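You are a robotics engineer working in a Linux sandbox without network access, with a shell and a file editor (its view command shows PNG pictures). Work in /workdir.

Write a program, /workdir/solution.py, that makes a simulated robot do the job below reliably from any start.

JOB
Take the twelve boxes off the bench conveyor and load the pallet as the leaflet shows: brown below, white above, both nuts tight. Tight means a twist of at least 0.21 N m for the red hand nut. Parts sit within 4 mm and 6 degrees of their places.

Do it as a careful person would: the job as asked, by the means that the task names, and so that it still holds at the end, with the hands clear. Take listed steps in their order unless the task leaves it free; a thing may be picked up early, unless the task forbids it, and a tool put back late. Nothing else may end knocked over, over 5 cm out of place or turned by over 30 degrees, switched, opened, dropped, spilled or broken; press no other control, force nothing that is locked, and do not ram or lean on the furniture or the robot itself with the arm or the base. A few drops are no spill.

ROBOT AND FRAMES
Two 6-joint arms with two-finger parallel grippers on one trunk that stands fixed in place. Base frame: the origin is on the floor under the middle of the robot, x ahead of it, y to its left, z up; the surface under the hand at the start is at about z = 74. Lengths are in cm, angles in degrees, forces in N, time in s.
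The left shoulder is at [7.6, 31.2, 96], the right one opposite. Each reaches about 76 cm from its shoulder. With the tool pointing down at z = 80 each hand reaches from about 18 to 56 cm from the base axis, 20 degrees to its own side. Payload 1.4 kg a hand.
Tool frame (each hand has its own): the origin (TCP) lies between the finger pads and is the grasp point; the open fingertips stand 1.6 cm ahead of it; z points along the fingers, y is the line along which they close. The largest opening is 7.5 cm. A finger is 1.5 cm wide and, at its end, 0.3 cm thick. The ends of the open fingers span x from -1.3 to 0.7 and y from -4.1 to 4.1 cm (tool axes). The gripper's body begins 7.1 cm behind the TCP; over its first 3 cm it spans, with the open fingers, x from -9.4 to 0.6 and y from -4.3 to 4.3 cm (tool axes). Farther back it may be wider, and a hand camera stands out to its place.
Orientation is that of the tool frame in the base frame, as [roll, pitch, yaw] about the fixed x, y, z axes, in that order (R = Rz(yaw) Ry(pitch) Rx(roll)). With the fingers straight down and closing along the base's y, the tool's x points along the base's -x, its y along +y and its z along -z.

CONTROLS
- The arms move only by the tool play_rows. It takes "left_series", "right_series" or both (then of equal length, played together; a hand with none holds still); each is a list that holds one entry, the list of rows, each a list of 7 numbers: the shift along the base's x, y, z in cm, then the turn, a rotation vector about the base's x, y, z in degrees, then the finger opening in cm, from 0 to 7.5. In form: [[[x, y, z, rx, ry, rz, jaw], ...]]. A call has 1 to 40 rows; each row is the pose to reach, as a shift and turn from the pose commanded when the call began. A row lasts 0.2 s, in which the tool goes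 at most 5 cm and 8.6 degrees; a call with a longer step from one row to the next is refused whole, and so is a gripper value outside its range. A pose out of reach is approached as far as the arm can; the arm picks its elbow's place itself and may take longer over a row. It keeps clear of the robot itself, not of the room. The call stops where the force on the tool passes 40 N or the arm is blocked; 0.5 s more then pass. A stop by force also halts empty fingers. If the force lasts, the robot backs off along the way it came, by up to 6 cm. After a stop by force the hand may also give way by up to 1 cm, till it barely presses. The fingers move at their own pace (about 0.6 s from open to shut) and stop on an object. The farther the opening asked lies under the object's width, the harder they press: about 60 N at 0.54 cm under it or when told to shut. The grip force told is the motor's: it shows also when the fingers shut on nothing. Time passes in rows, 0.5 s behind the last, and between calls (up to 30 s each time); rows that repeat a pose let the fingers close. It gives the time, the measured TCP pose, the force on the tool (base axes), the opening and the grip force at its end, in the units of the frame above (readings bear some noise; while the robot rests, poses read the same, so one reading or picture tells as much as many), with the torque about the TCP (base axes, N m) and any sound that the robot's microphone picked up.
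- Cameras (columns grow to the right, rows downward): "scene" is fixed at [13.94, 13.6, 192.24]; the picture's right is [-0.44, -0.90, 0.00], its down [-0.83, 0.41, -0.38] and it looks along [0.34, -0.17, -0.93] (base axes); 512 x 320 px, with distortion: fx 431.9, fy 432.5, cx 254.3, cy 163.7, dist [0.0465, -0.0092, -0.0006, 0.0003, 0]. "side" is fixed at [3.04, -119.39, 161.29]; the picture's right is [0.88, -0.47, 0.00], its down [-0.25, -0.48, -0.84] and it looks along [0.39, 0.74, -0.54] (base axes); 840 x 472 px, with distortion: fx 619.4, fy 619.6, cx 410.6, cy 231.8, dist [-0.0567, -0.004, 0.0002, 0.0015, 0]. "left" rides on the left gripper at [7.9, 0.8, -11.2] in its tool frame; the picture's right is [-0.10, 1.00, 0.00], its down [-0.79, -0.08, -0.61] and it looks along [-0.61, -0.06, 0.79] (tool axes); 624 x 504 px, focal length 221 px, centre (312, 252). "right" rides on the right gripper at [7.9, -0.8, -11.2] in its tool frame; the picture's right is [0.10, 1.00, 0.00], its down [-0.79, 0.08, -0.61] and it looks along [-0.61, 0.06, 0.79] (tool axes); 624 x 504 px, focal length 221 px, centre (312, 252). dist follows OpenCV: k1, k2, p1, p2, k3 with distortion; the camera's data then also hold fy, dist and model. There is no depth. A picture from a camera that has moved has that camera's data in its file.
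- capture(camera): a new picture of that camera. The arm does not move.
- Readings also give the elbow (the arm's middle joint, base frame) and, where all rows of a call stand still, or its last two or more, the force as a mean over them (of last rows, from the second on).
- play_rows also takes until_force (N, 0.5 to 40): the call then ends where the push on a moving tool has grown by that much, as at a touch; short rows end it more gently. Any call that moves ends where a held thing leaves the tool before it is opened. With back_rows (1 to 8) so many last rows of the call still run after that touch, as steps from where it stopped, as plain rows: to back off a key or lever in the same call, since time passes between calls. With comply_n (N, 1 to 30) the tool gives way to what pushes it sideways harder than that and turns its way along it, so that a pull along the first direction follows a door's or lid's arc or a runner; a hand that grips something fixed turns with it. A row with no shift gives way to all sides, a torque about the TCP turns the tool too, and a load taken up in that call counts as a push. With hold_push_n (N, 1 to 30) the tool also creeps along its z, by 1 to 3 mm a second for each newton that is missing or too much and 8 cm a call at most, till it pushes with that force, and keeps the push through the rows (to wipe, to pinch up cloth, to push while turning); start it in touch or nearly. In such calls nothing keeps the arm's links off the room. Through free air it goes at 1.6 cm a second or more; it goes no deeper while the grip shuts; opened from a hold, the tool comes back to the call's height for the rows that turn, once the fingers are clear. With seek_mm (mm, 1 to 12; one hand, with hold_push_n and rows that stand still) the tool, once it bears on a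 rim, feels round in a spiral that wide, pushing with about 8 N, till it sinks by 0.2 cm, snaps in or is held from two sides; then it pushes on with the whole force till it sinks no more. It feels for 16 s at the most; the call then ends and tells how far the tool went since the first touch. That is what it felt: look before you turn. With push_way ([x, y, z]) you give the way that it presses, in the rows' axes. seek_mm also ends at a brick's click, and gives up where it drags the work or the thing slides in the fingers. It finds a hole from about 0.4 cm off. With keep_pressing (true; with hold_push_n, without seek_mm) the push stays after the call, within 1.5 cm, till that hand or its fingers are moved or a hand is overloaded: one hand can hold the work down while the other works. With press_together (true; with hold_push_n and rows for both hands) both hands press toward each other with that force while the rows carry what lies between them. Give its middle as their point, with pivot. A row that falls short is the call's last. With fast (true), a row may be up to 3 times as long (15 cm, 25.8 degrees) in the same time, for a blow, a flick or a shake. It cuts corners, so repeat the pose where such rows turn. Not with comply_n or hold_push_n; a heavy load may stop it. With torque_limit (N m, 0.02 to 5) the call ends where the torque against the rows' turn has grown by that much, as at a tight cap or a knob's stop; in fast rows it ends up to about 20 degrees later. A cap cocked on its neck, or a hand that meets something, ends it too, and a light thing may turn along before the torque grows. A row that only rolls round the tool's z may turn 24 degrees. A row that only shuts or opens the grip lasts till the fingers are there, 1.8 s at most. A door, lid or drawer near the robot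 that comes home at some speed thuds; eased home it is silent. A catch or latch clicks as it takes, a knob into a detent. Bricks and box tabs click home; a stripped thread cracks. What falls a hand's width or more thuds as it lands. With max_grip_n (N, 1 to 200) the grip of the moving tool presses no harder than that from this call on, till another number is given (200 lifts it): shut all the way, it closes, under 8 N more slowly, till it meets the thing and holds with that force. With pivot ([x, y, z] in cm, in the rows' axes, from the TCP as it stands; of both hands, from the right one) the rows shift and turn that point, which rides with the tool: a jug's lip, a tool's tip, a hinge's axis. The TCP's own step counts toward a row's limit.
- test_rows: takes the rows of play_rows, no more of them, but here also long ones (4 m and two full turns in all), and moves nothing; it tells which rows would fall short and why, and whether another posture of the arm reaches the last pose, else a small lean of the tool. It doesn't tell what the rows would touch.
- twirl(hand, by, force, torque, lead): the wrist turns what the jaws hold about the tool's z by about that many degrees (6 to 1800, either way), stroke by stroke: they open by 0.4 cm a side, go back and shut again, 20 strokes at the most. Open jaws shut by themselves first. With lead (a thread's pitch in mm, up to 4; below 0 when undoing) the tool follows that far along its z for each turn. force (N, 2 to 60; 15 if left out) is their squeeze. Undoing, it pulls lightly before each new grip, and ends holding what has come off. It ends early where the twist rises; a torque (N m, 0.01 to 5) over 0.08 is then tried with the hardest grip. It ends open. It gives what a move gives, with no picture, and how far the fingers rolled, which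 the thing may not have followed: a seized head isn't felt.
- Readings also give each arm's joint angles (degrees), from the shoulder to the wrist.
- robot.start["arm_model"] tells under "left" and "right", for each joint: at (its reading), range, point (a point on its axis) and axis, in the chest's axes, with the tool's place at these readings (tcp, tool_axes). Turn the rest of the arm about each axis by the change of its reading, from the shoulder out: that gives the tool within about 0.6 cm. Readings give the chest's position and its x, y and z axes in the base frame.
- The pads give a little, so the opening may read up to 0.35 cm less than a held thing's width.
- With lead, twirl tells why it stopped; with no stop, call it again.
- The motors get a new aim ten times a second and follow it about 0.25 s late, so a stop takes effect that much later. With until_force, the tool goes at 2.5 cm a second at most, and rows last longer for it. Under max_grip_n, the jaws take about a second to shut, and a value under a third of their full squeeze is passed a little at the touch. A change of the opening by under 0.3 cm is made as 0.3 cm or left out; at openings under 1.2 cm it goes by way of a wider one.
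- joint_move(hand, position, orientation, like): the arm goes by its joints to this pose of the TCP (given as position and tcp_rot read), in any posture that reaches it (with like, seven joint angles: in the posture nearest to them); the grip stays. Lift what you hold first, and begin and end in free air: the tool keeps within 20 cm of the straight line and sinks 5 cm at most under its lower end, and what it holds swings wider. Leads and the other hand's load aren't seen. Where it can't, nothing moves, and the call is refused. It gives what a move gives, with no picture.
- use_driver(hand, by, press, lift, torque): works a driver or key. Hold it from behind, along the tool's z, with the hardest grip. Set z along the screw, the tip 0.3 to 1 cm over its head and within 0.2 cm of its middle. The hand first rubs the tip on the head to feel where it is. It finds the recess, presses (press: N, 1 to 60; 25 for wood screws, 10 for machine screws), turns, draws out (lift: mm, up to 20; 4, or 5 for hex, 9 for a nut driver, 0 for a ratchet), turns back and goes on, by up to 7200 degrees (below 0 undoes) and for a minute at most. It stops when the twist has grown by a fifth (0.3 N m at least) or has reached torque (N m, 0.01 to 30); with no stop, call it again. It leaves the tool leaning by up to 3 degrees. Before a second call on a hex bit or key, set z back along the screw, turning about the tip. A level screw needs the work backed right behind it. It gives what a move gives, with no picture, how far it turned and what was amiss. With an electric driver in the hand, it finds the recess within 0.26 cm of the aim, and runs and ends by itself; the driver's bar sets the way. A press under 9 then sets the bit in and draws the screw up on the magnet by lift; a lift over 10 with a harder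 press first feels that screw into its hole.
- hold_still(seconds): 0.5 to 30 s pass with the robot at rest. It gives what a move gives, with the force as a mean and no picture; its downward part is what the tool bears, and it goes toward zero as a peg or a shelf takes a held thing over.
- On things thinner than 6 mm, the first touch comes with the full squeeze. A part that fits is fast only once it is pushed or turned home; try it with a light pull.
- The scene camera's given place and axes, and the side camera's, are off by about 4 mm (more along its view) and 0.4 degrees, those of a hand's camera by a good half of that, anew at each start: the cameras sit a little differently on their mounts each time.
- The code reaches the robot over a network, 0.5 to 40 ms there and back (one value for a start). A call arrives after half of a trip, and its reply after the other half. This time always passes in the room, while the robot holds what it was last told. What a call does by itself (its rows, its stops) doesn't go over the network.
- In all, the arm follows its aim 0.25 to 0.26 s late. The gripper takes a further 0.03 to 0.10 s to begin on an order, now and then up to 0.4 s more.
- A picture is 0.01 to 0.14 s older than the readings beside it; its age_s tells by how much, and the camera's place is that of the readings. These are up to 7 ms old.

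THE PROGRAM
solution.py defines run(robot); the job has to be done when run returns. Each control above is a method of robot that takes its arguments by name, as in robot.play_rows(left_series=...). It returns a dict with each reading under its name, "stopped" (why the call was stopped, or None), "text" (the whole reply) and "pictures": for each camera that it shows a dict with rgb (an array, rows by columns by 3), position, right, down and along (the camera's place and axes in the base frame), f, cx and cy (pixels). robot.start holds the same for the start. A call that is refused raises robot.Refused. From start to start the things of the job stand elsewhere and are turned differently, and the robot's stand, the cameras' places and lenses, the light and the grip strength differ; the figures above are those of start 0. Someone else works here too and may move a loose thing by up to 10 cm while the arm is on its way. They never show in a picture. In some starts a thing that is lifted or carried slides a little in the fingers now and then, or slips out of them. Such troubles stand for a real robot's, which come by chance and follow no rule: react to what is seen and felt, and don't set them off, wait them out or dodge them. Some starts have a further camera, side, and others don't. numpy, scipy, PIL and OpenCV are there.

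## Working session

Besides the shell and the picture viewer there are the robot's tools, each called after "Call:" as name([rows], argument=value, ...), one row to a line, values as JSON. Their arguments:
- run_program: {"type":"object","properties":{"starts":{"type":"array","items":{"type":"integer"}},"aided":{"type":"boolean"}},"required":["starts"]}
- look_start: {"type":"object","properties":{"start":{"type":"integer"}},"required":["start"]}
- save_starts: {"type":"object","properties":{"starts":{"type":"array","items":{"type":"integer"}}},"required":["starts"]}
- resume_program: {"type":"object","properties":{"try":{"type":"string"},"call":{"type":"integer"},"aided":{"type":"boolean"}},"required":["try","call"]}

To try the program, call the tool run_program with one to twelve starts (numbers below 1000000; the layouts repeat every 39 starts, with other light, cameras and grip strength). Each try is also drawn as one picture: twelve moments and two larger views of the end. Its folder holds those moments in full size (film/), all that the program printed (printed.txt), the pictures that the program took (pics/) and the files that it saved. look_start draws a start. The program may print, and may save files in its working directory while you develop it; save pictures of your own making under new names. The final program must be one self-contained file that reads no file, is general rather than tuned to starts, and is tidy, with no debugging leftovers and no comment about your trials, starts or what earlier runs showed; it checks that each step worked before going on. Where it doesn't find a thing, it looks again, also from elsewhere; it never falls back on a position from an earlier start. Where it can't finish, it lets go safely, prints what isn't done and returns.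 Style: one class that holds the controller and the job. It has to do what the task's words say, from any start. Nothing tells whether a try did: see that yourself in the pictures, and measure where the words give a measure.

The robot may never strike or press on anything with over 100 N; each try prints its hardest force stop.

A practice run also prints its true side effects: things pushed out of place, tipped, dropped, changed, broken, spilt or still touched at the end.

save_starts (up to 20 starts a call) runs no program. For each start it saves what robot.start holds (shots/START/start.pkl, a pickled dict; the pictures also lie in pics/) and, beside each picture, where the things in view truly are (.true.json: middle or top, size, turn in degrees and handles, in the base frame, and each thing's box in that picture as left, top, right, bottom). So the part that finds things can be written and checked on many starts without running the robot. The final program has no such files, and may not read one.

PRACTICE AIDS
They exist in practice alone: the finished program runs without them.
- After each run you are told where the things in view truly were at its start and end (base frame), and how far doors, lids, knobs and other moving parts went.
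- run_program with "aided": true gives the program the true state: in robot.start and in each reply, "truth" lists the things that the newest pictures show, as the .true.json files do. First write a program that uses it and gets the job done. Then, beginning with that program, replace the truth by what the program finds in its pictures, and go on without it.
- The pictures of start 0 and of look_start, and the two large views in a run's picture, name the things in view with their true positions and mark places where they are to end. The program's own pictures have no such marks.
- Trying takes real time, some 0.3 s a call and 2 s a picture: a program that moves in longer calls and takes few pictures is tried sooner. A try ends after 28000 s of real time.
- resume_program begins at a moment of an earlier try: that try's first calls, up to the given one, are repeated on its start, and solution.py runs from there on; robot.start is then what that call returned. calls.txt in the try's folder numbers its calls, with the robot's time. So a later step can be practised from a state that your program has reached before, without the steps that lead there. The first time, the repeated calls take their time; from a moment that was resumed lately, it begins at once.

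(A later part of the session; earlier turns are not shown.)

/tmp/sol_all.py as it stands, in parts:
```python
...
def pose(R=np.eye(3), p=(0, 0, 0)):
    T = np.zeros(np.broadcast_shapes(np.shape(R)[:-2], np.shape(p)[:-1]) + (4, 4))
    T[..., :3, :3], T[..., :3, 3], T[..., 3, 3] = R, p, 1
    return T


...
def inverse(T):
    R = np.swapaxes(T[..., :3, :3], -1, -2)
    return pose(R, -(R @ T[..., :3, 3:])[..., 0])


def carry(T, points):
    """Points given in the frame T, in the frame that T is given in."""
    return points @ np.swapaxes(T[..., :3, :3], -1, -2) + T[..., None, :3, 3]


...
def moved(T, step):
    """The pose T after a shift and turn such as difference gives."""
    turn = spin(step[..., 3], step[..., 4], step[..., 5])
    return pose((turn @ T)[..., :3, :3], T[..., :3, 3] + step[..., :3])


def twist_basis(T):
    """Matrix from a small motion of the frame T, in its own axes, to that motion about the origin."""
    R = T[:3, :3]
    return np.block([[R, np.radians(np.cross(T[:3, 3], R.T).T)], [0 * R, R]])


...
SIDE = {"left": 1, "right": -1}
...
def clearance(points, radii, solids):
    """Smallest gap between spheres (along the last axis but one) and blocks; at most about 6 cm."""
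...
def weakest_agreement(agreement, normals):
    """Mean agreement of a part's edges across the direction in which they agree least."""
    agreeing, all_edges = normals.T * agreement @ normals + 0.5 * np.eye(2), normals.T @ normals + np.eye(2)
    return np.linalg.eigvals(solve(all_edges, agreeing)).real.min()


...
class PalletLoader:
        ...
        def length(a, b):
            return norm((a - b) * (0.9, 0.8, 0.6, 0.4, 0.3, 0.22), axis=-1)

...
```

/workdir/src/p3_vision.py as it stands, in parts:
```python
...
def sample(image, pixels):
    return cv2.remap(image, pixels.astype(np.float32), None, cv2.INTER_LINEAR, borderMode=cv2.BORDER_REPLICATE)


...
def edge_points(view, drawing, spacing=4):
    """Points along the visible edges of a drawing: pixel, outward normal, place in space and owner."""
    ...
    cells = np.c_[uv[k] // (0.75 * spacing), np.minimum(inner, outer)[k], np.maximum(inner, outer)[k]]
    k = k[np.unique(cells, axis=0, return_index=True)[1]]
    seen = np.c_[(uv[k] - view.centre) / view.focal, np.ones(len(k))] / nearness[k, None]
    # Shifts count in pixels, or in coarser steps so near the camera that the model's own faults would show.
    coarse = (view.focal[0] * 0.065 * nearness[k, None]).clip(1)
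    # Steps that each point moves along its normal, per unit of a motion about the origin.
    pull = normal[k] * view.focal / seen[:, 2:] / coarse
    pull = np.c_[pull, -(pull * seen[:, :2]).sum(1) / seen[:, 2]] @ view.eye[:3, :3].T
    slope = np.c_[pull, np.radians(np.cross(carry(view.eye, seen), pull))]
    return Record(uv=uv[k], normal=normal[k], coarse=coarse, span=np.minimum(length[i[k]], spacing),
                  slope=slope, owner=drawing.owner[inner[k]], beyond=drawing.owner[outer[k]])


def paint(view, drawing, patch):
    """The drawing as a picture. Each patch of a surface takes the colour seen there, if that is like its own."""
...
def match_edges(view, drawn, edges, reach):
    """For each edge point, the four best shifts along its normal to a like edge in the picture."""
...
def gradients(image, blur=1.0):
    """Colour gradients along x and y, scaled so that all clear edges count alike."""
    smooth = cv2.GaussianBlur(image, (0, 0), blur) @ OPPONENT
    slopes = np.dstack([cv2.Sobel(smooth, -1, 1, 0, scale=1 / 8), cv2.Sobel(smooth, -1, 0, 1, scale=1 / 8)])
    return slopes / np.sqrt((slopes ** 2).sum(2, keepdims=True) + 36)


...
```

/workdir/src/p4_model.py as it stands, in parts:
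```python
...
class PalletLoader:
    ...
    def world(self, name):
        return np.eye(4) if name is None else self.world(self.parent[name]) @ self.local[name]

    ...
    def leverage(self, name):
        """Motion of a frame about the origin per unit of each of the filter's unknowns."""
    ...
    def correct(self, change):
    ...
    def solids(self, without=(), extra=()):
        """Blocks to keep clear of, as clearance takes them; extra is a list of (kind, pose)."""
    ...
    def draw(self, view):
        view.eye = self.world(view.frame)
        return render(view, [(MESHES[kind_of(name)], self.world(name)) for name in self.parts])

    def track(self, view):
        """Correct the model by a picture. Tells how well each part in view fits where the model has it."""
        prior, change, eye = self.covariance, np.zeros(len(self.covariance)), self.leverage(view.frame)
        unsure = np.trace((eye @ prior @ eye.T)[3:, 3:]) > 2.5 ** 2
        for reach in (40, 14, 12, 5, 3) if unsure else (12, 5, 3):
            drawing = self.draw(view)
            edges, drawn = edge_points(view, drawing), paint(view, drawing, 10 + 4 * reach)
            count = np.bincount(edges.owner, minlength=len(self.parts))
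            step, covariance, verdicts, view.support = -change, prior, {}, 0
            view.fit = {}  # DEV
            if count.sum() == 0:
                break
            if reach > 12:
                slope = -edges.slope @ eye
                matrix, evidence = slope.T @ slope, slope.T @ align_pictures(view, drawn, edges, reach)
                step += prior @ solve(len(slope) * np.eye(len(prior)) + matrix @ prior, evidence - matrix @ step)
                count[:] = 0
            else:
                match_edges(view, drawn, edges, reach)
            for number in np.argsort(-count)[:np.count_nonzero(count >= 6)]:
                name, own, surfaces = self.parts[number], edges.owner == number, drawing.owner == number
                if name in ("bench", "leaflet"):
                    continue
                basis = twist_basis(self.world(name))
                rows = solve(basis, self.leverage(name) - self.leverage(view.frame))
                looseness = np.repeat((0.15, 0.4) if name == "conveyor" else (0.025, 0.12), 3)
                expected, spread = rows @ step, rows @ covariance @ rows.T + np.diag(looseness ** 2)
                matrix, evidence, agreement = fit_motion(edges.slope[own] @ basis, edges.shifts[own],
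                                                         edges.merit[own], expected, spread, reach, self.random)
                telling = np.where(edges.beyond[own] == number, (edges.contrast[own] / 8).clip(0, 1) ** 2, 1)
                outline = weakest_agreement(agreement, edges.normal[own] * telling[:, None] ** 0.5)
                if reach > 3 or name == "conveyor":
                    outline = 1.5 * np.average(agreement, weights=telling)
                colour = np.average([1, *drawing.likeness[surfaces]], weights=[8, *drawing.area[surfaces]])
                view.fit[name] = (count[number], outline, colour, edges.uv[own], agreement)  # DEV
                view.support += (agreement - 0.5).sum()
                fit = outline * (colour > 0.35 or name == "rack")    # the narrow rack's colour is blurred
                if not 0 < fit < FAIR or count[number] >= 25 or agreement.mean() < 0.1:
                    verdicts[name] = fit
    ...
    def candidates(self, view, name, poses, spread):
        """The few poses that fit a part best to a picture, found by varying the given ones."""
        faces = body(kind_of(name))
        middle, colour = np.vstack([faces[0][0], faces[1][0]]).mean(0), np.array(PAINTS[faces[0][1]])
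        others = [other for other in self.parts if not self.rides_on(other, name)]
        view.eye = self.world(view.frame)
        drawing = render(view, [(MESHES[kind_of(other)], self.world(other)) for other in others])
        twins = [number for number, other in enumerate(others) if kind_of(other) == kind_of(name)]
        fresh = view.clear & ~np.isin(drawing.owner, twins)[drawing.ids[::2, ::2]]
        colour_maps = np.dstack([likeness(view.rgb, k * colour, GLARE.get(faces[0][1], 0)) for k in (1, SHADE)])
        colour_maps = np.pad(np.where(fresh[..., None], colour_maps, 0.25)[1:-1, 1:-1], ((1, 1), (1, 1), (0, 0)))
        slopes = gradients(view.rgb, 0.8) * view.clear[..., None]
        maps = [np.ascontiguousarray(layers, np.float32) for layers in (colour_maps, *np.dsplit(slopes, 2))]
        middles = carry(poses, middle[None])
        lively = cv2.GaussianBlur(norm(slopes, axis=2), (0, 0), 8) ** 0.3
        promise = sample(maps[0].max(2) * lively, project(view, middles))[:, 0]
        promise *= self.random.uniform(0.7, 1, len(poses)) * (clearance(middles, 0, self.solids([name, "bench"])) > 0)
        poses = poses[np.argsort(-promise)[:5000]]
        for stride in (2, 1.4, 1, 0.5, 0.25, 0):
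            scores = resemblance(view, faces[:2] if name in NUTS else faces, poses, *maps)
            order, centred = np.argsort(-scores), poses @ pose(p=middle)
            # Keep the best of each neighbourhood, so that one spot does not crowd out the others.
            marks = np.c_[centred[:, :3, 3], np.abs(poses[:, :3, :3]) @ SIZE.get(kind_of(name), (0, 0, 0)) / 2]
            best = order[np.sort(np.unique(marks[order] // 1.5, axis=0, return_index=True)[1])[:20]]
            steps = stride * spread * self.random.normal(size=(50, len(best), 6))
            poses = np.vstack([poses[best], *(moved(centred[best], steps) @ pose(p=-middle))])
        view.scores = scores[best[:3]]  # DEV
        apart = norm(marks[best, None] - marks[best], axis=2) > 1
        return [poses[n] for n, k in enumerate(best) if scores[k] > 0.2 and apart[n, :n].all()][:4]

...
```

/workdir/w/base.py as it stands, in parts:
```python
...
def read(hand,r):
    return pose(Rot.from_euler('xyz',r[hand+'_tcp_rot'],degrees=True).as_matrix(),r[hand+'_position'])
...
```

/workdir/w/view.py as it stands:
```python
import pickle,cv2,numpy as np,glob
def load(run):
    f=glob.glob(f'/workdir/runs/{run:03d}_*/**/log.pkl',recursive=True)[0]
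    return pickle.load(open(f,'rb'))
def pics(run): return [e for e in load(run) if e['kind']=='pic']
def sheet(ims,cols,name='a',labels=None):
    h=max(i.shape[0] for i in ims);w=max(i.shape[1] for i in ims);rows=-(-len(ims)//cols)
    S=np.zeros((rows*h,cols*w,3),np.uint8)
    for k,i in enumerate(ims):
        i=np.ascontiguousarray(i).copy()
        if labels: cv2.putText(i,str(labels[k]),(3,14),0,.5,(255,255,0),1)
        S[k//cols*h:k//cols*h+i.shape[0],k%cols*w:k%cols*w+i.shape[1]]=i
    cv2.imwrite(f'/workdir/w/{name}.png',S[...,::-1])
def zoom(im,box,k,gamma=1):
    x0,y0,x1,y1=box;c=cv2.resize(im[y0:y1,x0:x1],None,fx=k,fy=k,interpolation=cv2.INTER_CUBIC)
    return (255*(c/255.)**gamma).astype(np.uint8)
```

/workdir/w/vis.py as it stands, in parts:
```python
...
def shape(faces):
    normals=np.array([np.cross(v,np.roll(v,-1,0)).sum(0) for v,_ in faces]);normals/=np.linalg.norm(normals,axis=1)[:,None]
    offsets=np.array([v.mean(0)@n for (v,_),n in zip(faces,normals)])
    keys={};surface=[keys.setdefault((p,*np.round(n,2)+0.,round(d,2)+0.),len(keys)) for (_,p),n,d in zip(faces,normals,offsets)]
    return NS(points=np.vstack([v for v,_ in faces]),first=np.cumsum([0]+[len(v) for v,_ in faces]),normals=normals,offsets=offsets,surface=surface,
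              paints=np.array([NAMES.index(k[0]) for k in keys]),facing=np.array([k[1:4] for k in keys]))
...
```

```bash
cd /workdir/w; ls; cat dev.py; cat lg; cat t4.py; cat rp.py; cat mock.py; ls ../runs
```

```text
a.png
b.png
base.py
c.png
cal.py
cal0.pkl
cal1.pkl
cal2.pkl
cal2.py
cal3.py
dev.py
e1.py
e2.py
e3.py
e4.py
err.py
fr.py
free.pkl
kin0.py
lg
mock.py
rp.py
rz.py
t1.py
t10.py
t11.py
t12.py
t13.py
t14.py
t15.py
t16.py
t17.py
t2.py
t3.py
t4.py
t5.py
t6.py
t7.py
t8.py
t9.py
tr.py
verd0.pkl
verd1.pkl
view.py
vis.py
import sys,glob,pickle,time,json,types
import numpy as np,cv2
np.set_printoptions(precision=2,suppress=True,linewidth=200)
from view import sheet,zoom,pics,load
S=types.ModuleType('sol')
open('/tmp/sol_all.py','w').write(''.join(open(f).read() for f in sorted(glob.glob('/workdir/src/p[0-9]*.py'))))
exec(compile(open('/tmp/sol_all.py').read(),'/tmp/sol_all.py','exec'),S.__dict__)
globals().update({k:v for k,v in S.__dict__.items() if not k.startswith('__')})
class Still:
    class Refused(Exception): pass
    def __init__(s,start): s.start=start;s.pics=start.get('pictures')
    def capture(s,camera): return dict(pictures=s.pics)
def truth(s): return list({(t['name'],tuple(t['centre'])):t for f in glob.glob(f'/workdir/shots/{s}/pics/000_*.true.json') for t in json.load(open(f))['things']}.values())
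def overlay(view,k=1.5,gamma=.7):
    im=(255*(cv2.resize(view.rgb,None,fx=k,fy=k,interpolation=cv2.INTER_CUBIC).clip(0,255)/255)**gamma).astype(np.uint8)
    m=cv2.resize(view.clear.astype(np.uint8),None,fx=k,fy=k);im[cv2.morphologyEx(m,cv2.MORPH_GRADIENT,np.ones((2,2)))>0]=(0,0,255)
    for n,(c,a,col,uv,w) in getattr(view,'fit',{}).items():
        for p,x in zip(uv,w): cv2.circle(im,tuple(np.rint((p*k+(k-1)/2)*16).astype(int).tolist()),12,(0,255,0) if x>.4 else (255,0,255),-1,cv2.LINE_AA,4)
    return im
def fits(v): return ' '.join(f"{n.replace(' box ','').replace(' ','')}:{c}/{a:.2f}/{col:.2f}".replace('0.','.') for n,(c,a,col,_,_) in getattr(v,'fit',{}).items())
def runlog(d): return pickle.load(open(glob.glob(f'/workdir/runs/{d}/log.pkl')[0],'rb'))
def shots(d): return [e for e in runlog(d) if e['kind']=='pic']
def picture(e): return {e['cam']:dict(e['pic'],rgb=cv2.imdecode(e['pic']['rgb'],1))}
def restore(e):
    import copy
    L=PalletLoader.__new__(PalletLoader);L.__dict__.update(copy.deepcopy(e['state']));L.robot=Still(dict(pictures=picture(e)));return L
#!/bin/sh
# lg RUN [n]: tail of log
sed 's/brown box /b/g; s/white box /w/g; s/\.0,/,/g; s/   */ /g; s/\[ /[/g; s/ \]/]/g; s/\([[ -]\)0\./\1./g' /workdir/runs/$1/log.txt | cut -c1-${3:-190} | tail -${2:-8}
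from dev import *
S.say=lambda *a:0
for d in sys.argv[1:]:
    log=runlog(d);L=PalletLoader(Still(log[0]['reply']));L.put("bench", shift(50, 0, BENCH_TOP), 0.1);k=0
    for e in log:
        if e['kind']=='move': L.take_reply(e['reply'],SIDE);continue
        L.robot.pics=picture(e);v=L.snap(e['cam']);t=time.time();out=[];k+=1
        if k>5: break
        if e['cam']=='scene':
            for n in ['rack','pallet','plate','lid']+NUTS+BOXES:
                if n!='rack' and 'rack' not in L.parts or n in L.parts: break
                if n=='pallet': v=L.snap('scene')
                r=L.spot(v,n,L.scattered(n,L.sought(n)));out.append(f"{n[:2]}{'' if r else '!'}{v.scores[0]:.2f}/{r:.2f}".replace('0.','.'))
        elif L.parts: out=[n+str(np.array(v.fit[n][:3])) for n,x in L.track(v).items() if x<FAIR]
        print(d,e['cam'],' '.join(out),round(time.time()-t,1))
        ims=globals().get('ims',[])+[overlay(v,1)]
sheet(ims[-12:],3)
# replay pictures of a run with the present tracker: rp.py RUN n1 n2 ... (call numbers; or a-b range)
from dev import *
S.say=lambda *a:0
d=sys.argv[1];want=[]
for a in sys.argv[2:]:
    if '-' in a: x,y=map(int,a.split('-'));want+=range(x,y+1)
    else: want.append(int(a))
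ims=[];lab=[]
for e in shots(d):
    if e['n'] in want:
        L=restore(e);v=L.snap(e['cam']);r=L.track(v);print(e['n'],e['cam'],fits(v));ims.append(overlay(v,1));lab.append(f"#{e['n']} {e['cam']}")
sheet(ims,3 if len(ims)>4 else 2,labels=lab)
from dev import *
class Mock:
    class Refused(Exception): pass
    def __init__(s,start):
        s.start=start;s.T={h:pose(Rotation.from_euler('xyz',start[h+'_tcp_rot'],degrees=True).as_matrix(),start[h+'_position']) for h in SIDE};s.o={h:7.5 for h in SIDE};s.t=0;s.calls=0;s.width=lambda h:0
    def reply(s):
        r=dict(stopped=None,time=s.t,text='');s.calls+=1
        for h in SIDE: r|={h+'_position':s.T[h][:3,3],h+'_tcp_rot':Rotation.from_matrix(s.T[h][:3,:3]).as_euler('xyz',degrees=True),h+'_opening':s.o[h],h+'_torque':[0,0,0],h+'_wrist_force':[0,0,0],h+'_joint angles':[0]*7}
        return r
    def play_rows(s,**kw):
        for h in SIDE:
            if h+'_series' in kw:
                R=np.array(kw[h+'_series'][0]);P=np.concatenate([s.T[h][None],moved(s.T[h],R[:,:6])]);d=difference(P[:-1],P[1:])
                assert len(R)<=40 and norm(d[:,:3],axis=1).max()<=5 and norm(d[:,3:],axis=1).max()<=8.6
                s.T[h]=P[-1];s.o[h]=R[-1,6] or s.width(h);s.t+=.2*len(R)+.5
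        return s.reply()
    def joint_move(s,**kw): s.t+=1;return s.reply()
    def capture(s,camera): return dict(pictures=s.start['pictures'],truth=s.truth)
if __name__=='__main__':
    g={};exec(open('/workdir/solution.py').read(),g);import os;os.chdir('/tmp')
    for s in map(int,sys.argv[1:]):
        m=Mock(pickle.load(open(f'/workdir/shots/{s}/start.pkl','rb')));m.truth=truth(s);g['run'](m);print(s,m.t,m.calls)
003_start0
004_start0
005_start6
006_start6
007_start0
007_start23
008_start0
008_start15
008_start22
008_start23
009_start26
010_start10
010_start14
010_start2
010_start20
010_start34
010_start36
010_start42
010_start58
011_start22
011_start36
012_start22
012_start36
013_start22
013_start36
014_start22
014_start36
014_start5
014_start9
```

View /workdir/start0/pics/000_side.png

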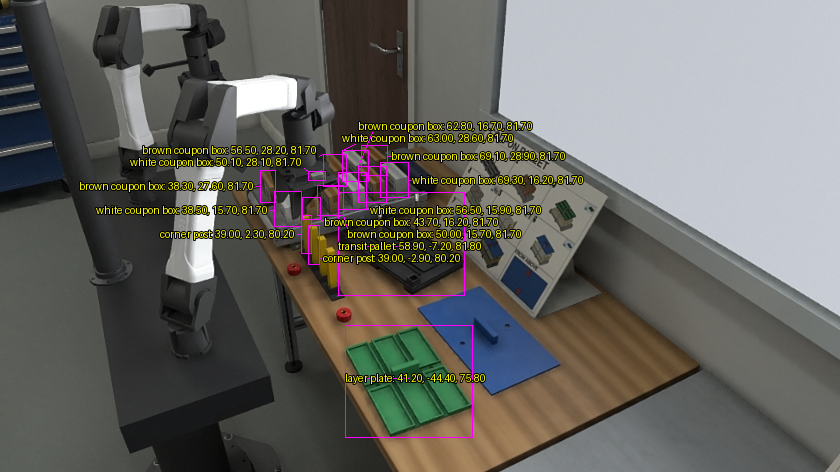

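```bash
cd /workdir/w; time python t4.py 010_start20 010_start42 010_start36; cat view.py; cat t16.py; cat rz.py
```

```text
010_start20 scene ra.64/.65 pa.87/.53 pl!.12/.00 li.98/.76 nu.88/.75 nu.26/.66 br.86/.56 br.84/.62 br.80/.56 br.81/.39 br.81/.53 br.75/.54 wh.89/.56 wh.86/.54 wh.85/.53 wh.85/.51 wh.82/.64 wh.82/.56 11.7
010_start20 right  0.5
010_start20 right  0.1
010_start20 left conveyor[419.     0.31   0.85] brown box 6[119.     0.32   0.89] white box 2[83.    0.33  0.67] brown box 4[78.    0.31  0.75] white box 3[63.    0.25  0.89] white box 4[27.    0.2   0.93] brown box 1[25.    0.34  0.59] 0.5
010_start20 left conveyor[522.     0.17   0.93] brown box 4[208.     0.07   0.79] white box 6[205.     0.16   0.78] white box 2[204.     0.12   0.92] brown box 5[161.     0.19   0.92] white box 4[134.     0.22   0.72] brown box 2[132.     0.19   0.81] white box 3[106.     0.3    0.77] white box 1[97.    0.3   0.97] brown box 1[84.    0.16  0.81] brown box 6[58.    0.21  0.85] 0.3
010_start42 scene ra.67/.70 pa.94/.40 pl!.97/.00 li.99/.73 nu.81/.71 nu.70/.72 br.90/.64 br.86/.67 br.90/.61 br.90/.64 br.89/.49 br.85/.60 wh.92/.55 wh.92/.55 wh.93/.52 wh.89/.53 wh.89/.54 wh.84/.57 10.7
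010_start42 right  0.5
010_start42 right nut 1[12.    0.53  0.26] 0.2
010_start42 left  0.6
010_start42 left  0.3
010_start36 scene ra.56/.65 pa.95/.48 pl!.80/.00 li.98/.67 nu.74/.66 nu.51/.63 br.93/.67 br.90/.69 br.93/.65 br.86/.66 br.85/.62 br.82/.61 wh.96/.62 wh.94/.63 wh.90/.52 wh.90/.59 wh.90/.51 wh.89/.42 8.8
010_start36 right  0.5
010_start36 right  0.2
010_start36 left brown box 6[133.     0.23   0.89] white box 4[106.     0.31   0.97] brown box 5[97.    0.35  0.95] brown box 3[63.    0.28  0.57] white box 2[44.    0.14  0.93] brown box 2[41.    0.25  0.71] white box 3[39.    0.17  0.91] brown box 1[14.    0.08  0.86] brown box 4[6.   0.07 1.  ] 0.5
import pickle,cv2,numpy as np,glob
def load(run):
    f=glob.glob(f'/workdir/runs/{run:03d}_*/**/log.pkl',recursive=True)[0]
    return pickle.load(open(f,'rb'))
def pics(run): return [e for e in load(run) if e['kind']=='pic']
def sheet(ims,cols,name='a',labels=None):
    h=max(i.shape[0] for i in ims);w=max(i.shape[1] for i in ims);rows=-(-len(ims)//cols)
    S=np.zeros((rows*h,cols*w,3),np.uint8)
    for k,i in enumerate(ims):
        i=np.ascontiguousarray(i).copy()
        if labels: cv2.putText(i,str(labels[k]),(3,14),0,.5,(255,255,0),1)
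        S[k//cols*h:k//cols*h+i.shape[0],k%cols*w:k%cols*w+i.shape[1]]=i
    cv2.imwrite(f'/workdir/w/{name}.png',S[...,::-1])
def zoom(im,box,k,gamma=1):
    x0,y0,x1,y1=box;c=cv2.resize(im[y0:y1,x0:x1],None,fx=k,fy=k,interpolation=cv2.INTER_CUBIC)
    return (255*(c/255.)**gamma).astype(np.uint8)
# search statistics in hand views: displaced resting parts and slid held parts
from dev import *
S.say=lambda *a:0
rng=np.random.default_rng(0);res={}
for d in sys.argv[1:]:
    for e in shots(d)[5:-1]:
        h=e['cam'];L=restore(e);v=L.snap(h);r=L.track(v);tcp=L.world(h)[:3,3]
        n=L.load(h) or min([n for n in v.fit if kind_of(n) in SIZE and n!='pallet'],key=lambda n:norm(L.world(n)[:2,3]-tcp[:2]))
        if r.get(n,0)<FAIR or L.parent[n] in ('pallet','plate'): continue
        T=L.world(n);t=time.time()
        if L.load(h):
            L.local[n]=moved(np.eye(4),rng.normal(size=6)*(.3,0,.5,0,5,0))@L.local[n]
            P=L.world(h)@moved(np.eye(4),rng.normal(size=(12,6))*SLID*np.linspace(0,2,12)[:,None]**.5)@L.local[n];ok=L.best_fit(v,n,P,SLID,h)
        else:
            c=shift(*rng.uniform(-7,7,2))@T;L.local[n]=inverse(L.world(L.parent[n]))@c;ok=L.spot(v,n,L.scattered(n,(c,22,22)))
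        err=norm(difference(T,L.world(n))[:3]);k=('held' if L.load(h) else 'rest',kind_of(n));o='miss' if not ok else 'ok' if err<.2 else 'WRONG'
        res.setdefault(k,[]).append(o)
        if o!='ok': print(d,e['n'],k,o,round(err,2),round(ok,2),round(r[n],2),round(time.time()-t,1))
for k in res: print(k,{o:res[k].count(o) for o in set(res[k])})
# rz.py K RUN:n[:x0,y0,x1,y1] ... zoomed overlays
from dev import *
S.say=lambda *a:0
k=float(sys.argv[1]);ims=[];lab=[]
for a in sys.argv[2:]:
    d,n,*b=a.split(':');b=[int(int(x)*k) for x in (b[0] if b else '220,100,420,330').split(',')]
    e=[e for e in shots(d) if e['n']==int(n)][0]
    L=restore(e);v=L.snap(e['cam']);r=L.track(v);print(e['n'],e['cam'],fits(v));ims.append(overlay(v,k)[b[1]:b[3],b[0]:b[2]]);lab.append(a)
sheet(ims,min(len(ims),int(2000/ims[0].shape[1])),labels=lab)
real	0m36.411s
user	1m1.466s
sys	0m0.814s
```

View /workdir/w/a.png

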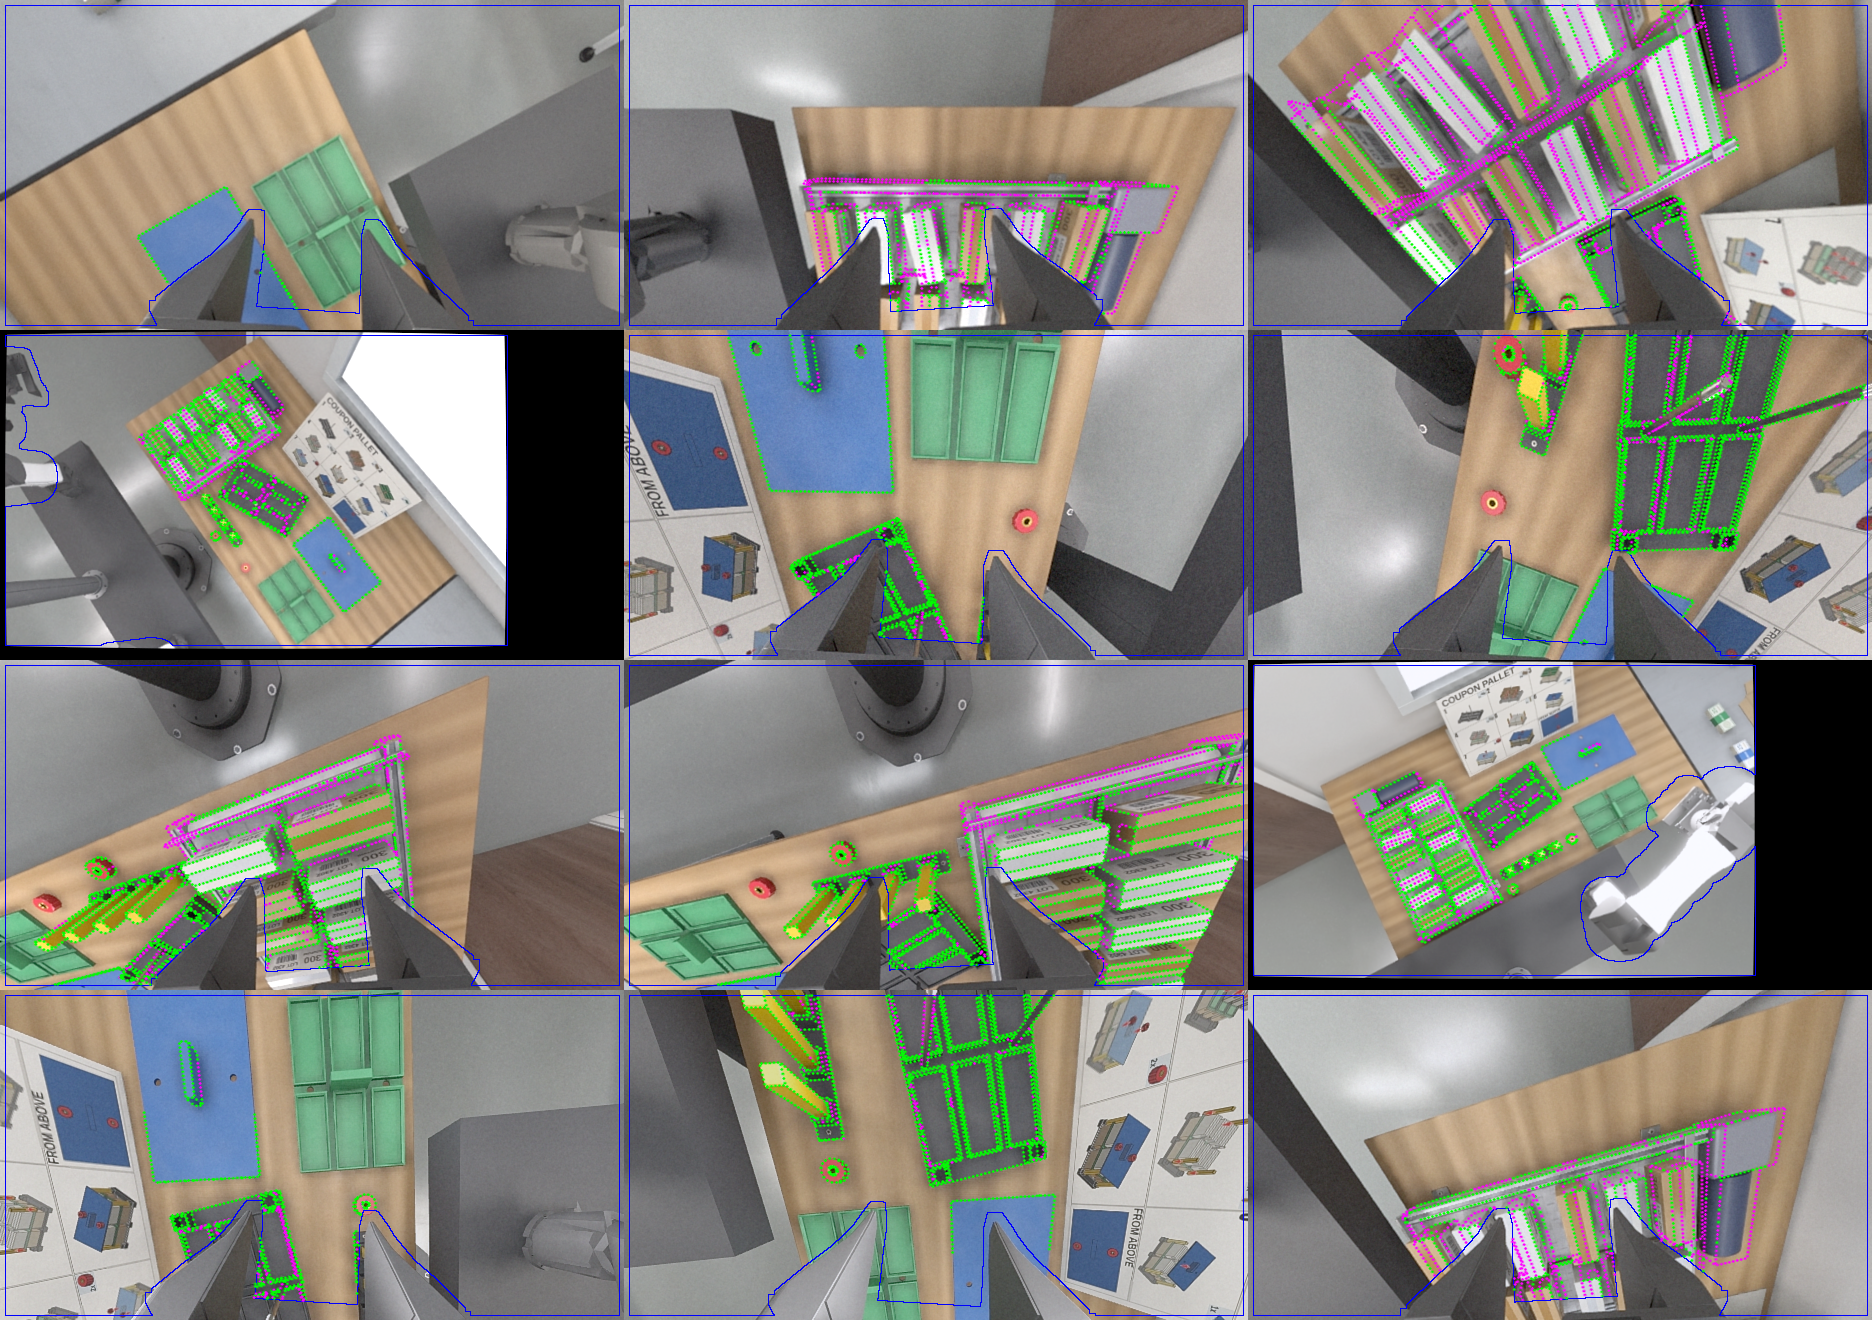

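```bash
cd /workdir/src; cat > /tmp/ed.py <<'E'
import re
def sub(f,a,b,n=1):
    s=open('/workdir/src/'+f).read();assert s.count(a)>=1 and (n==0 or s.count(a)==n),(f,s.count(a),a[:70]);open('/workdir/src/'+f,'w').write(s.replace(a,b))
def fn(f,name,new):
    "replace function/method `name` in file f"
    s=open('/workdir/src/'+f).read();m=re.search(r'^( *)def '+name+r'\(',s,re.M);assert m,name
    ind=m.group(1);e=re.search(r'\n\n+(?= {0,%d}[^ \n])'%len(ind),s[m.start():])
    end=m.start()+e.start() if e else len(s.rstrip('\n'))
    open('/workdir/src/'+f,'w').write(s[:m.start()]+new.strip('\n')+s[end:] if new else s[:m.start()]+s[end:].lstrip('\n'))
E
cp /tmp/ed.py /workdir/w/ed.py; cd /workdir/w; python - <<'E'
from ed import *
fn('p3_vision.py','align_pictures','''
def align_pictures(view, drawn, edges, covariance, random):
    """The motion of the camera, in its own axes, that best lays the drawing's edges over the picture's."""
    k = random.permutation(len(edges.uv))[:500]
    root, trials = np.linalg.cholesky(covariance), np.zeros((1, 6))
    for blur, stride, count in ((3.5, 1.3, 6000), (3, 0.3, 2000), (2, 0.2, 1500), (1.5, 0.1, 1500)):
        trials = trials[np.arange(count) % len(trials)] + stride * random.normal(size=(count, 6))
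        pixels = project(view, edges.places[k], view.eye @ moved(np.eye(4), trials @ root.T))
        seen, wanted = gradients(view.rgb, blur) * view.clear[..., None], gradients(drawn, blur)
        score = sum((sample(seen[..., c:c + 3], pixels) * sample(wanted[..., c:c + 3], edges.uv[None, k])).sum((1, 2))
                    for c in (0, 3))
        trials = trials[np.argsort((trials ** 2).sum(1) / 2 - score)[:int(40 * stride)]]
    return root @ trials[0]
''')
fn('p3_vision.py','project','''
def project(view, points, eye=None):
    seen = carry(inverse(view.eye if eye is None else eye), points)
    return seen[..., :2] / seen[..., 2:].clip(0.5) * view.focal + view.centre
''')
sub('p3_vision.py','''    slope = np.c_[pull, np.radians(np.cross(carry(view.eye, seen), pull))]
    return Record(uv=uv[k], normal=normal[k], coarse=coarse, span=np.minimum(length[i[k]], spacing),
                  slope=slope, owner=drawing.owner[inner[k]], beyond=drawing.owner[outer[k]])''','''    places = carry(view.eye, seen)
    return Record(uv=uv[k], normal=normal[k], coarse=coarse, span=np.minimum(length[i[k]], spacing),
                  places=places, slope=np.c_[pull, np.radians(np.cross(places, pull))],
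                  owner=drawing.owner[inner[k]], beyond=drawing.owner[outer[k]])''')
sub('p4_model.py','''        prior, change, eye = self.covariance, np.zeros(len(self.covariance)), self.leverage(view.frame)
        unsure = np.trace((eye @ prior @ eye.T)[3:, 3:]) > 2.5 ** 2
        for reach in (40, 14, 12, 5, 3) if unsure else (12, 5, 3):
''','''        prior, change = self.covariance, np.zeros(len(self.covariance))
        eye = solve(twist_basis(self.world(view.frame)), self.leverage(view.frame))
        spread = eye @ prior @ eye.T
        if np.trace(spread[3:, 3:]) > 2 ** 2:
            drawing = self.draw(view)
            edges = edge_points(view, drawing)
            if len(edges.uv) > 100:
                motion = align_pictures(view, paint(view, drawing, 200), edges, spread, self.random)
                change = prior @ eye.T @ solve(spread, motion)
                self.correct(change)
        for reach in (12, 5, 3):
''')
sub('p4_model.py','''            if reach > 12:
                slope = -edges.slope @ eye
                matrix, evidence = slope.T @ slope, slope.T @ align_pictures(view, drawn, edges, reach)
                step += prior @ solve(len(slope) * np.eye(len(prior)) + matrix @ prior, evidence - matrix @ step)
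                count[:] = 0
            else:
                match_edges(view, drawn, edges, reach)
''','''            match_edges(view, drawn, edges, reach)
''')
sub('p4_model.py','''                telling = np.where(edges.beyond[own] == number, (edges.contrast[own] / 8).clip(0, 1) ** 2, 1)
''','''                detail = (edges.contrast[own] / 8).clip(0, 1) ** 2 * (1 if self.parent[view.frame] else 0.1)
                telling = np.where(edges.beyond[own] == number, detail, 1)
''')
sub('p4_model.py','''        promise *= self.random.uniform(0.7, 1, len(poses)) * (clearance(middles, 0, self.solids([name, "bench"])) > 0)
''','''        solids = self.solids([name, "bench"])
        promise *= self.random.uniform(0.7, 1, len(poses)) * (clearance(middles, 0, solids) > 0)
''')
sub('p4_model.py','''            order, centred = np.argsort(-scores), poses @ pose(p=middle)
''','''            centred = poses @ pose(p=middle)
            scores *= clearance(centred[:, None, :3, 3], 0, solids) > 0
            order = np.argsort(-scores)
''')
E
sed -i 's/for n,x in L.track(v).items() if x<FAIR\]/for n,x in L.track(v).items() if x<FAIR and n in v.fit]/' t4.py
time python t4.py 010_start20 010_start42 010_start36 010_start10 010_start14 010_start2 010_start34 010_start58 | cut -c1-250 | grep -v '[a-z]  [0-9.]*$'
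```

```text
010_start20 scene ra.64/.62 pa.87/.66 pl!.13/.00 li.98/.78 nu.88/.74 nu!.11/.00 br.86/.59 br.84/.67 br.81/.35 br.81/.51 br.80/.44 br.74/.60 wh.89/.44 wh.85/.69 wh.85/.64 wh.86/.66 wh.85/.52 wh.82/.63 10.1
010_start20 left brown box 6[118.     0.3    0.89] brown box 4[83.    0.34  0.59] white box 2[83.    0.3   0.66] brown box 3[79.    0.3   0.75] white box 3[63.    0.28  0.9 ] brown box 2[30.    0.35  0.71] white box 5[26.    0.27  0.92] 0.5
010_start42 scene ra.67/.66 pa.94/.57 pl.97/.45 li.99/.77 nu.81/.71 nu.70/.51 br.91/.64 br.90/.66 br.89/.40 br.85/.58 br.85/.46 br.85/.45 wh.93/.59 wh.89/.56 wh.84/.64 wh.84/.69 wh.83/.72 wh.84/.52 9.9
010_start42 left brown box 3[53.    0.15  0.39] 0.7
010_start42 left brown box 3[39.    0.16  0.94] 0.3
010_start36 scene ra.56/.64 pa.95/.61 pl.81/.58 li.98/.70 nu.74/.67 nu.51/.61 br.93/.57 br.93/.52 br.90/.60 br.85/.60 br.86/.46 br.85/.49 wh.96/.75 wh.93/.59 wh.90/.59 wh.90/.47 wh.90/.63 wh.90/.45 10.0
010_start36 right rack[29.    0.3   0.78] 0.7Traceback (most recent call last):
  File "/workdir/w/t4.py", line 4, in <module>
    log=runlog(d);L=PalletLoader(Still(log[0]['reply']));L.put("bench", shift(50, 0, BENCH_TOP), 0.1);k=0
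                                       ~~~^^^
IndexError: list index out of range

real	0m36.076s
user	0m58.221s
sys	0m0.695s
```

```bash
cd /workdir/w; python - <<'E'
from ed import *
sub('p4_model.py','''                detail = (edges.contrast[own] / 8).clip(0, 1) ** 2 * (1 if self.parent[view.frame] else 0.1)
                telling = np.where(edges.beyond[own] == number, detail, 1)
                outline = weakest_agreement(agreement, edges.normal[own] * telling[:, None] ** 0.5)
                if reach > 3 or name == "conveyor":
                    outline = 1.5 * np.average(agreement, weights=telling)
''','''                telling = np.where(edges.beyond[own] == number, (edges.contrast[own] / 8).clip(0, 1) ** 2, 1)
                outline = np.average(agreement, weights=telling)
                if reach > 3 or name == "conveyor":
                    outline *= 1.5
                elif self.parent[view.frame] in SIDE:
                    outline = weakest_agreement(agreement, edges.normal[own] * telling[:, None] ** 0.5)
''')
E
ls -la ../runs/010*/log.pkl; time python t4.py 010_start20 010_start42 010_start36 | cut -c1-250 | grep -v '[a-z]  [0-9.]*$'
```

```text
-rw-r--r-- 1 agent agent       5 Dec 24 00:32 ../runs/010_start10/log.pkl
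-rw-r--r-- 1 agent agent 1896083 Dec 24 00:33 ../runs/010_start14/log.pkl
-rw-r--r-- 1 agent agent       5 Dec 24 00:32 ../runs/010_start2/log.pkl
-rw-r--r-- 1 agent agent 1816839 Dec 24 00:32 ../runs/010_start20/log.pkl
-rw-r--r-- 1 agent agent 1726120 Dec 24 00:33 ../runs/010_start34/log.pkl
-rw-r--r-- 1 agent agent 1507890 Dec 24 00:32 ../runs/010_start36/log.pkl
-rw-r--r-- 1 agent agent 1818146 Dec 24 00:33 ../runs/010_start42/log.pkl
-rw-r--r-- 1 agent agent       5 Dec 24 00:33 ../runs/010_start58/log.pkl
010_start20 scene ra.64/.70 pa.87/.66 pl!.13/.00 li.98/.76 nu.88/.79 nu!.11/.00 br.86/.69 br.84/.72 br.81/.63 br.81/.61 br.77/.65 br.75/.62 wh.89/.59 wh.85/.53 wh.84/.57 wh.81/.59 wh.79/.62 wh.72/.66 8.0
010_start20 left conveyor[406.     0.34   0.86] brown box 6[121.     0.33   0.89] white box 4[96.    0.34  0.95] brown box 5[80.    0.33  0.76] white box 5[63.   0.3  0.9] brown box 2[30.    0.18  0.82] white box 2[25.    0.23  0.93] 0.6
010_start20 left conveyor[519.     0.34   0.92] 0.4
010_start42 scene ra.67/.74 pa.94/.54 pl.97/.40 li.99/.75 nu.81/.77 nu.71/.52 br.90/.66 br.86/.70 br.89/.69 br.86/.62 br.84/.62 br.78/.68 wh.93/.59 wh.93/.55 wh.89/.56 wh.84/.57 wh.83/.57 wh.81/.61 9.8
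010_start36 scene ra.56/.70 pa.95/.57 pl.81/.45 li.98/.73 nu.74/.72 nu.51/.65 br.93/.67 br.90/.74 br.93/.71 br.86/.68 br.85/.65 br.83/.69 wh.97/.65 wh.94/.65 wh.90/.59 wh.90/.60 wh.89/.52 wh.89/.47 9.6
010_start36 left white box 4[101.     0.29   0.99] brown box 3[61.    0.31  0.56] brown box 2[39.    0.07  0.68] white box 2[39.    0.13  0.96] 0.6
real	0m34.274s
user	0m52.720s
sys	0m0.787s
```

```bash
cd /workdir/w; python - <<'E'
import cv2
im=cv2.imread('a.png');h=im.shape[0]//4
import numpy as np
a=im[0:h,624:1248][120:,120:600];b=im[3*h:,1248:][80:,120:600]
cv2.imwrite('b.png',cv2.resize(np.vstack([a,b]),None,fx=2.5,fy=2.5,interpolation=cv2.INTER_CUBIC))
E
```

```text
(no output)
```

View /workdir/w/b.png

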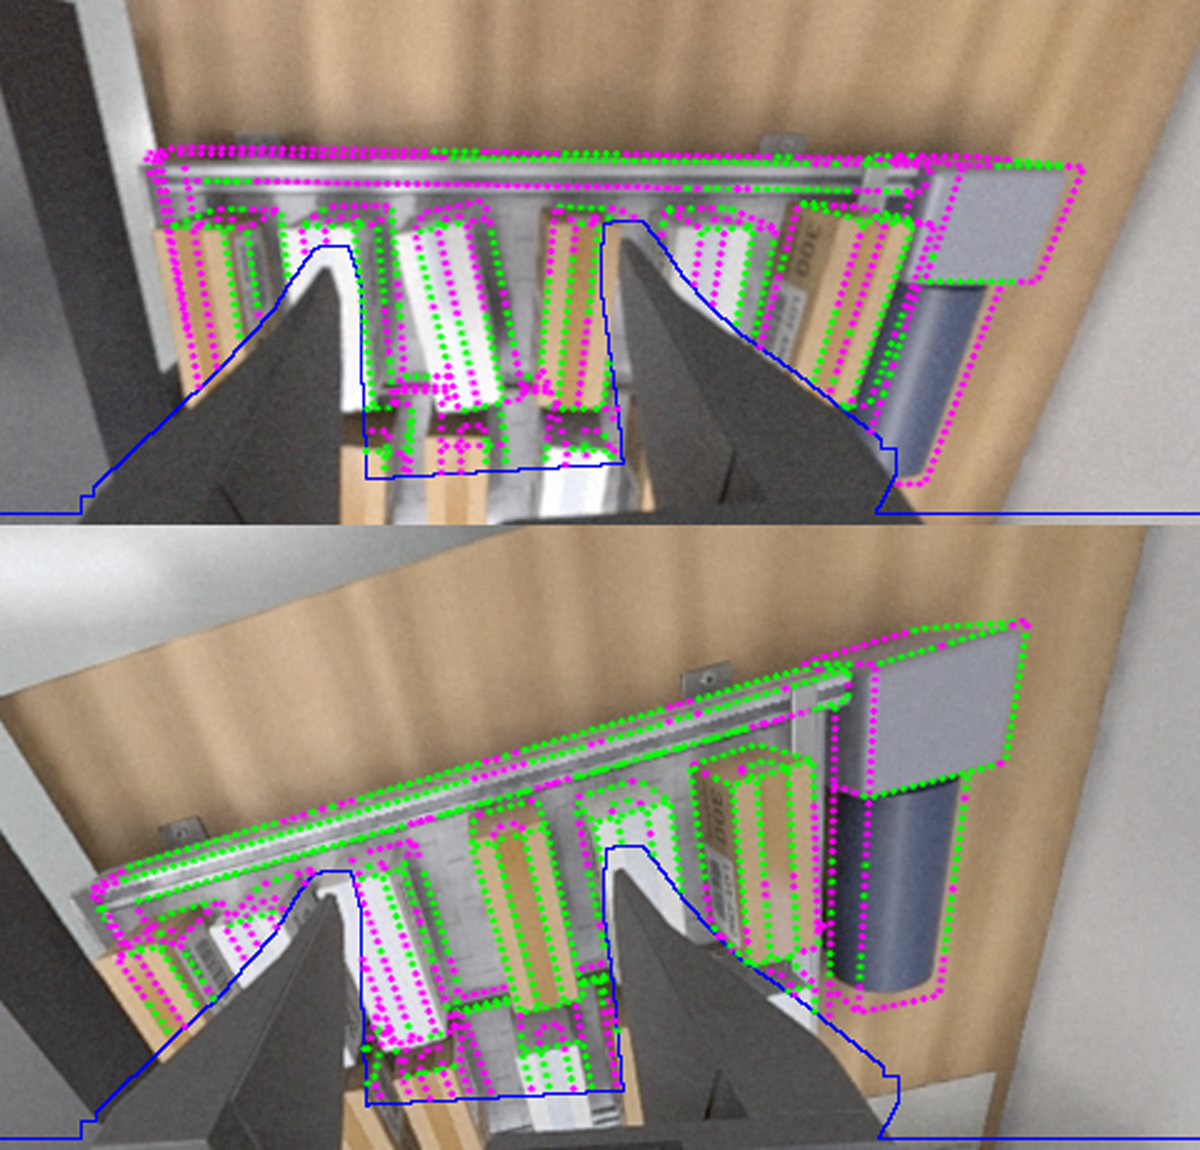

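```bash
cd /workdir/w; python - <<'E'
from ed import *
sub('p4_model.py','''        prior, change = self.covariance, np.zeros(len(self.covariance))
        eye = solve(twist_basis(self.world(view.frame)), self.leverage(view.frame))
        spread = eye @ prior @ eye.T
        if np.trace(spread[3:, 3:]) > 2 ** 2:
            drawing = self.draw(view)
            edges = edge_points(view, drawing)
            if len(edges.uv) > 100:
                motion = align_pictures(view, paint(view, drawing, 200), edges, spread, self.random)
                change = prior @ eye.T @ solve(spread, motion)
                self.correct(change)
''','''        self.align(view)
        prior, change = self.covariance, np.zeros(len(self.covariance))
''')
sub('p4_model.py','''    def track(self, view):
''','''    def align(self, view):
        """Where a camera's direction is very uncertain, get it roughly right from the picture as a whole."""
        basis = twist_basis(self.world(view.frame))
        rows = solve(basis, self.leverage(view.frame))
        spread = rows @ self.covariance @ rows.T
        if np.trace(spread[3:, 3:]) > 2 ** 2:
            drawing = self.draw(view)
            edges = edge_points(view, drawing)
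            if len(edges.uv) > 100:
                motion = align_pictures(view, paint(view, drawing, 200), edges, spread, self.random)
                matrix = basis.T @ edges.slope.T @ edges.slope @ basis / (len(edges.uv) * 1.5 ** 2)
                gain = self.covariance @ rows.T @ solve(np.eye(6) + matrix @ spread, matrix)
                self.correct(gain @ motion)
                self.covariance = self.covariance - gain @ rows @ self.covariance

    def track(self, view):
''')
sub('p4_model.py','''            for number in np.argsort(-count)[:np.count_nonzero(count >= 6)]:
''','''            for number in sorted(np.flatnonzero(count >= 6), key=lambda k: (self.parts[k] == "conveyor", -count[k])):
''')
sub('p4_model.py','''                telling = np.where(edges.beyond[own] == number, (edges.contrast[own] / 8).clip(0, 1) ** 2, 1)
''','''                detail = (edges.contrast[own] / 8).clip(0, 1) ** 2 * (1 if self.parent[view.frame] else 0.3)
                telling = np.where(edges.beyond[own] == number, detail, 1)
''')
E
time python t4.py 010_start14 010_start34 010_start20 010_start42 010_start36 | cut -c1-250 | grep -v '[a-z]  [0-9.]*$'
```

```text
010_start14 scene ra.58/.73 pa.94/.54 pl.96/.55 li.99/.77 nu.55/.45 nu.55/.48 br.92/.72 br.91/.74 br.90/.65 br.91/.63 br.90/.60 br.91/.54 wh.95/.71 wh.95/.70 wh.93/.63 wh.93/.68 wh.93/.70 wh.89/.73 8.8
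010_start14 left nut 2[26.    0.22  0.74] 0.7
010_start34 scene ra.53/.70 pa.95/.64 pl.95/.49 li.98/.76 nu.60/.52 nu.46/.56 br.95/.61 br.95/.59 br.95/.66 br.95/.61 br.95/.56 br.95/.49 wh.97/.72 wh.97/.72 wh.97/.73 wh.97/.72 wh.94/.72 wh.87/.62 8.4
010_start34 left nut 1[40.    0.13  0.78] 0.7
010_start20 scene ra.64/.73 pa.88/.68 pl!.13/.00 li.98/.78 nu.88/.79 nu!.09/.00 br.86/.66 br.84/.72 br.81/.56 br.80/.59 br.79/.54 br.75/.65 wh.89/.54 wh.86/.66 wh.86/.63 wh.86/.60 wh.85/.55 wh.72/.70 8.8
010_start42 scene ra.67/.74 pa.94/.58 pl.97/.46 li.99/.77 nu.81/.78 nu.70/.55 br.90/.64 br.86/.68 br.90/.69 br.85/.56 br.84/.55 br.78/.64 wh.92/.64 wh.89/.61 wh.84/.58 wh.84/.65 wh.83/.65 wh.79/.70 8.4
010_start36 scene ra.56/.71 pa.94/.61 pl.80/.52 li.98/.63 nu.74/.71 nu.51/.65 br.93/.65 br.90/.71 br.94/.67 br.86/.60 br.84/.56 br.83/.64 wh.97/.73 wh.93/.70 wh.89/.61 wh.89/.66 wh.90/.54 wh.90/.49 10.5
real	0m56.011s
user	1m28.231s
sys	0m1.218s
```

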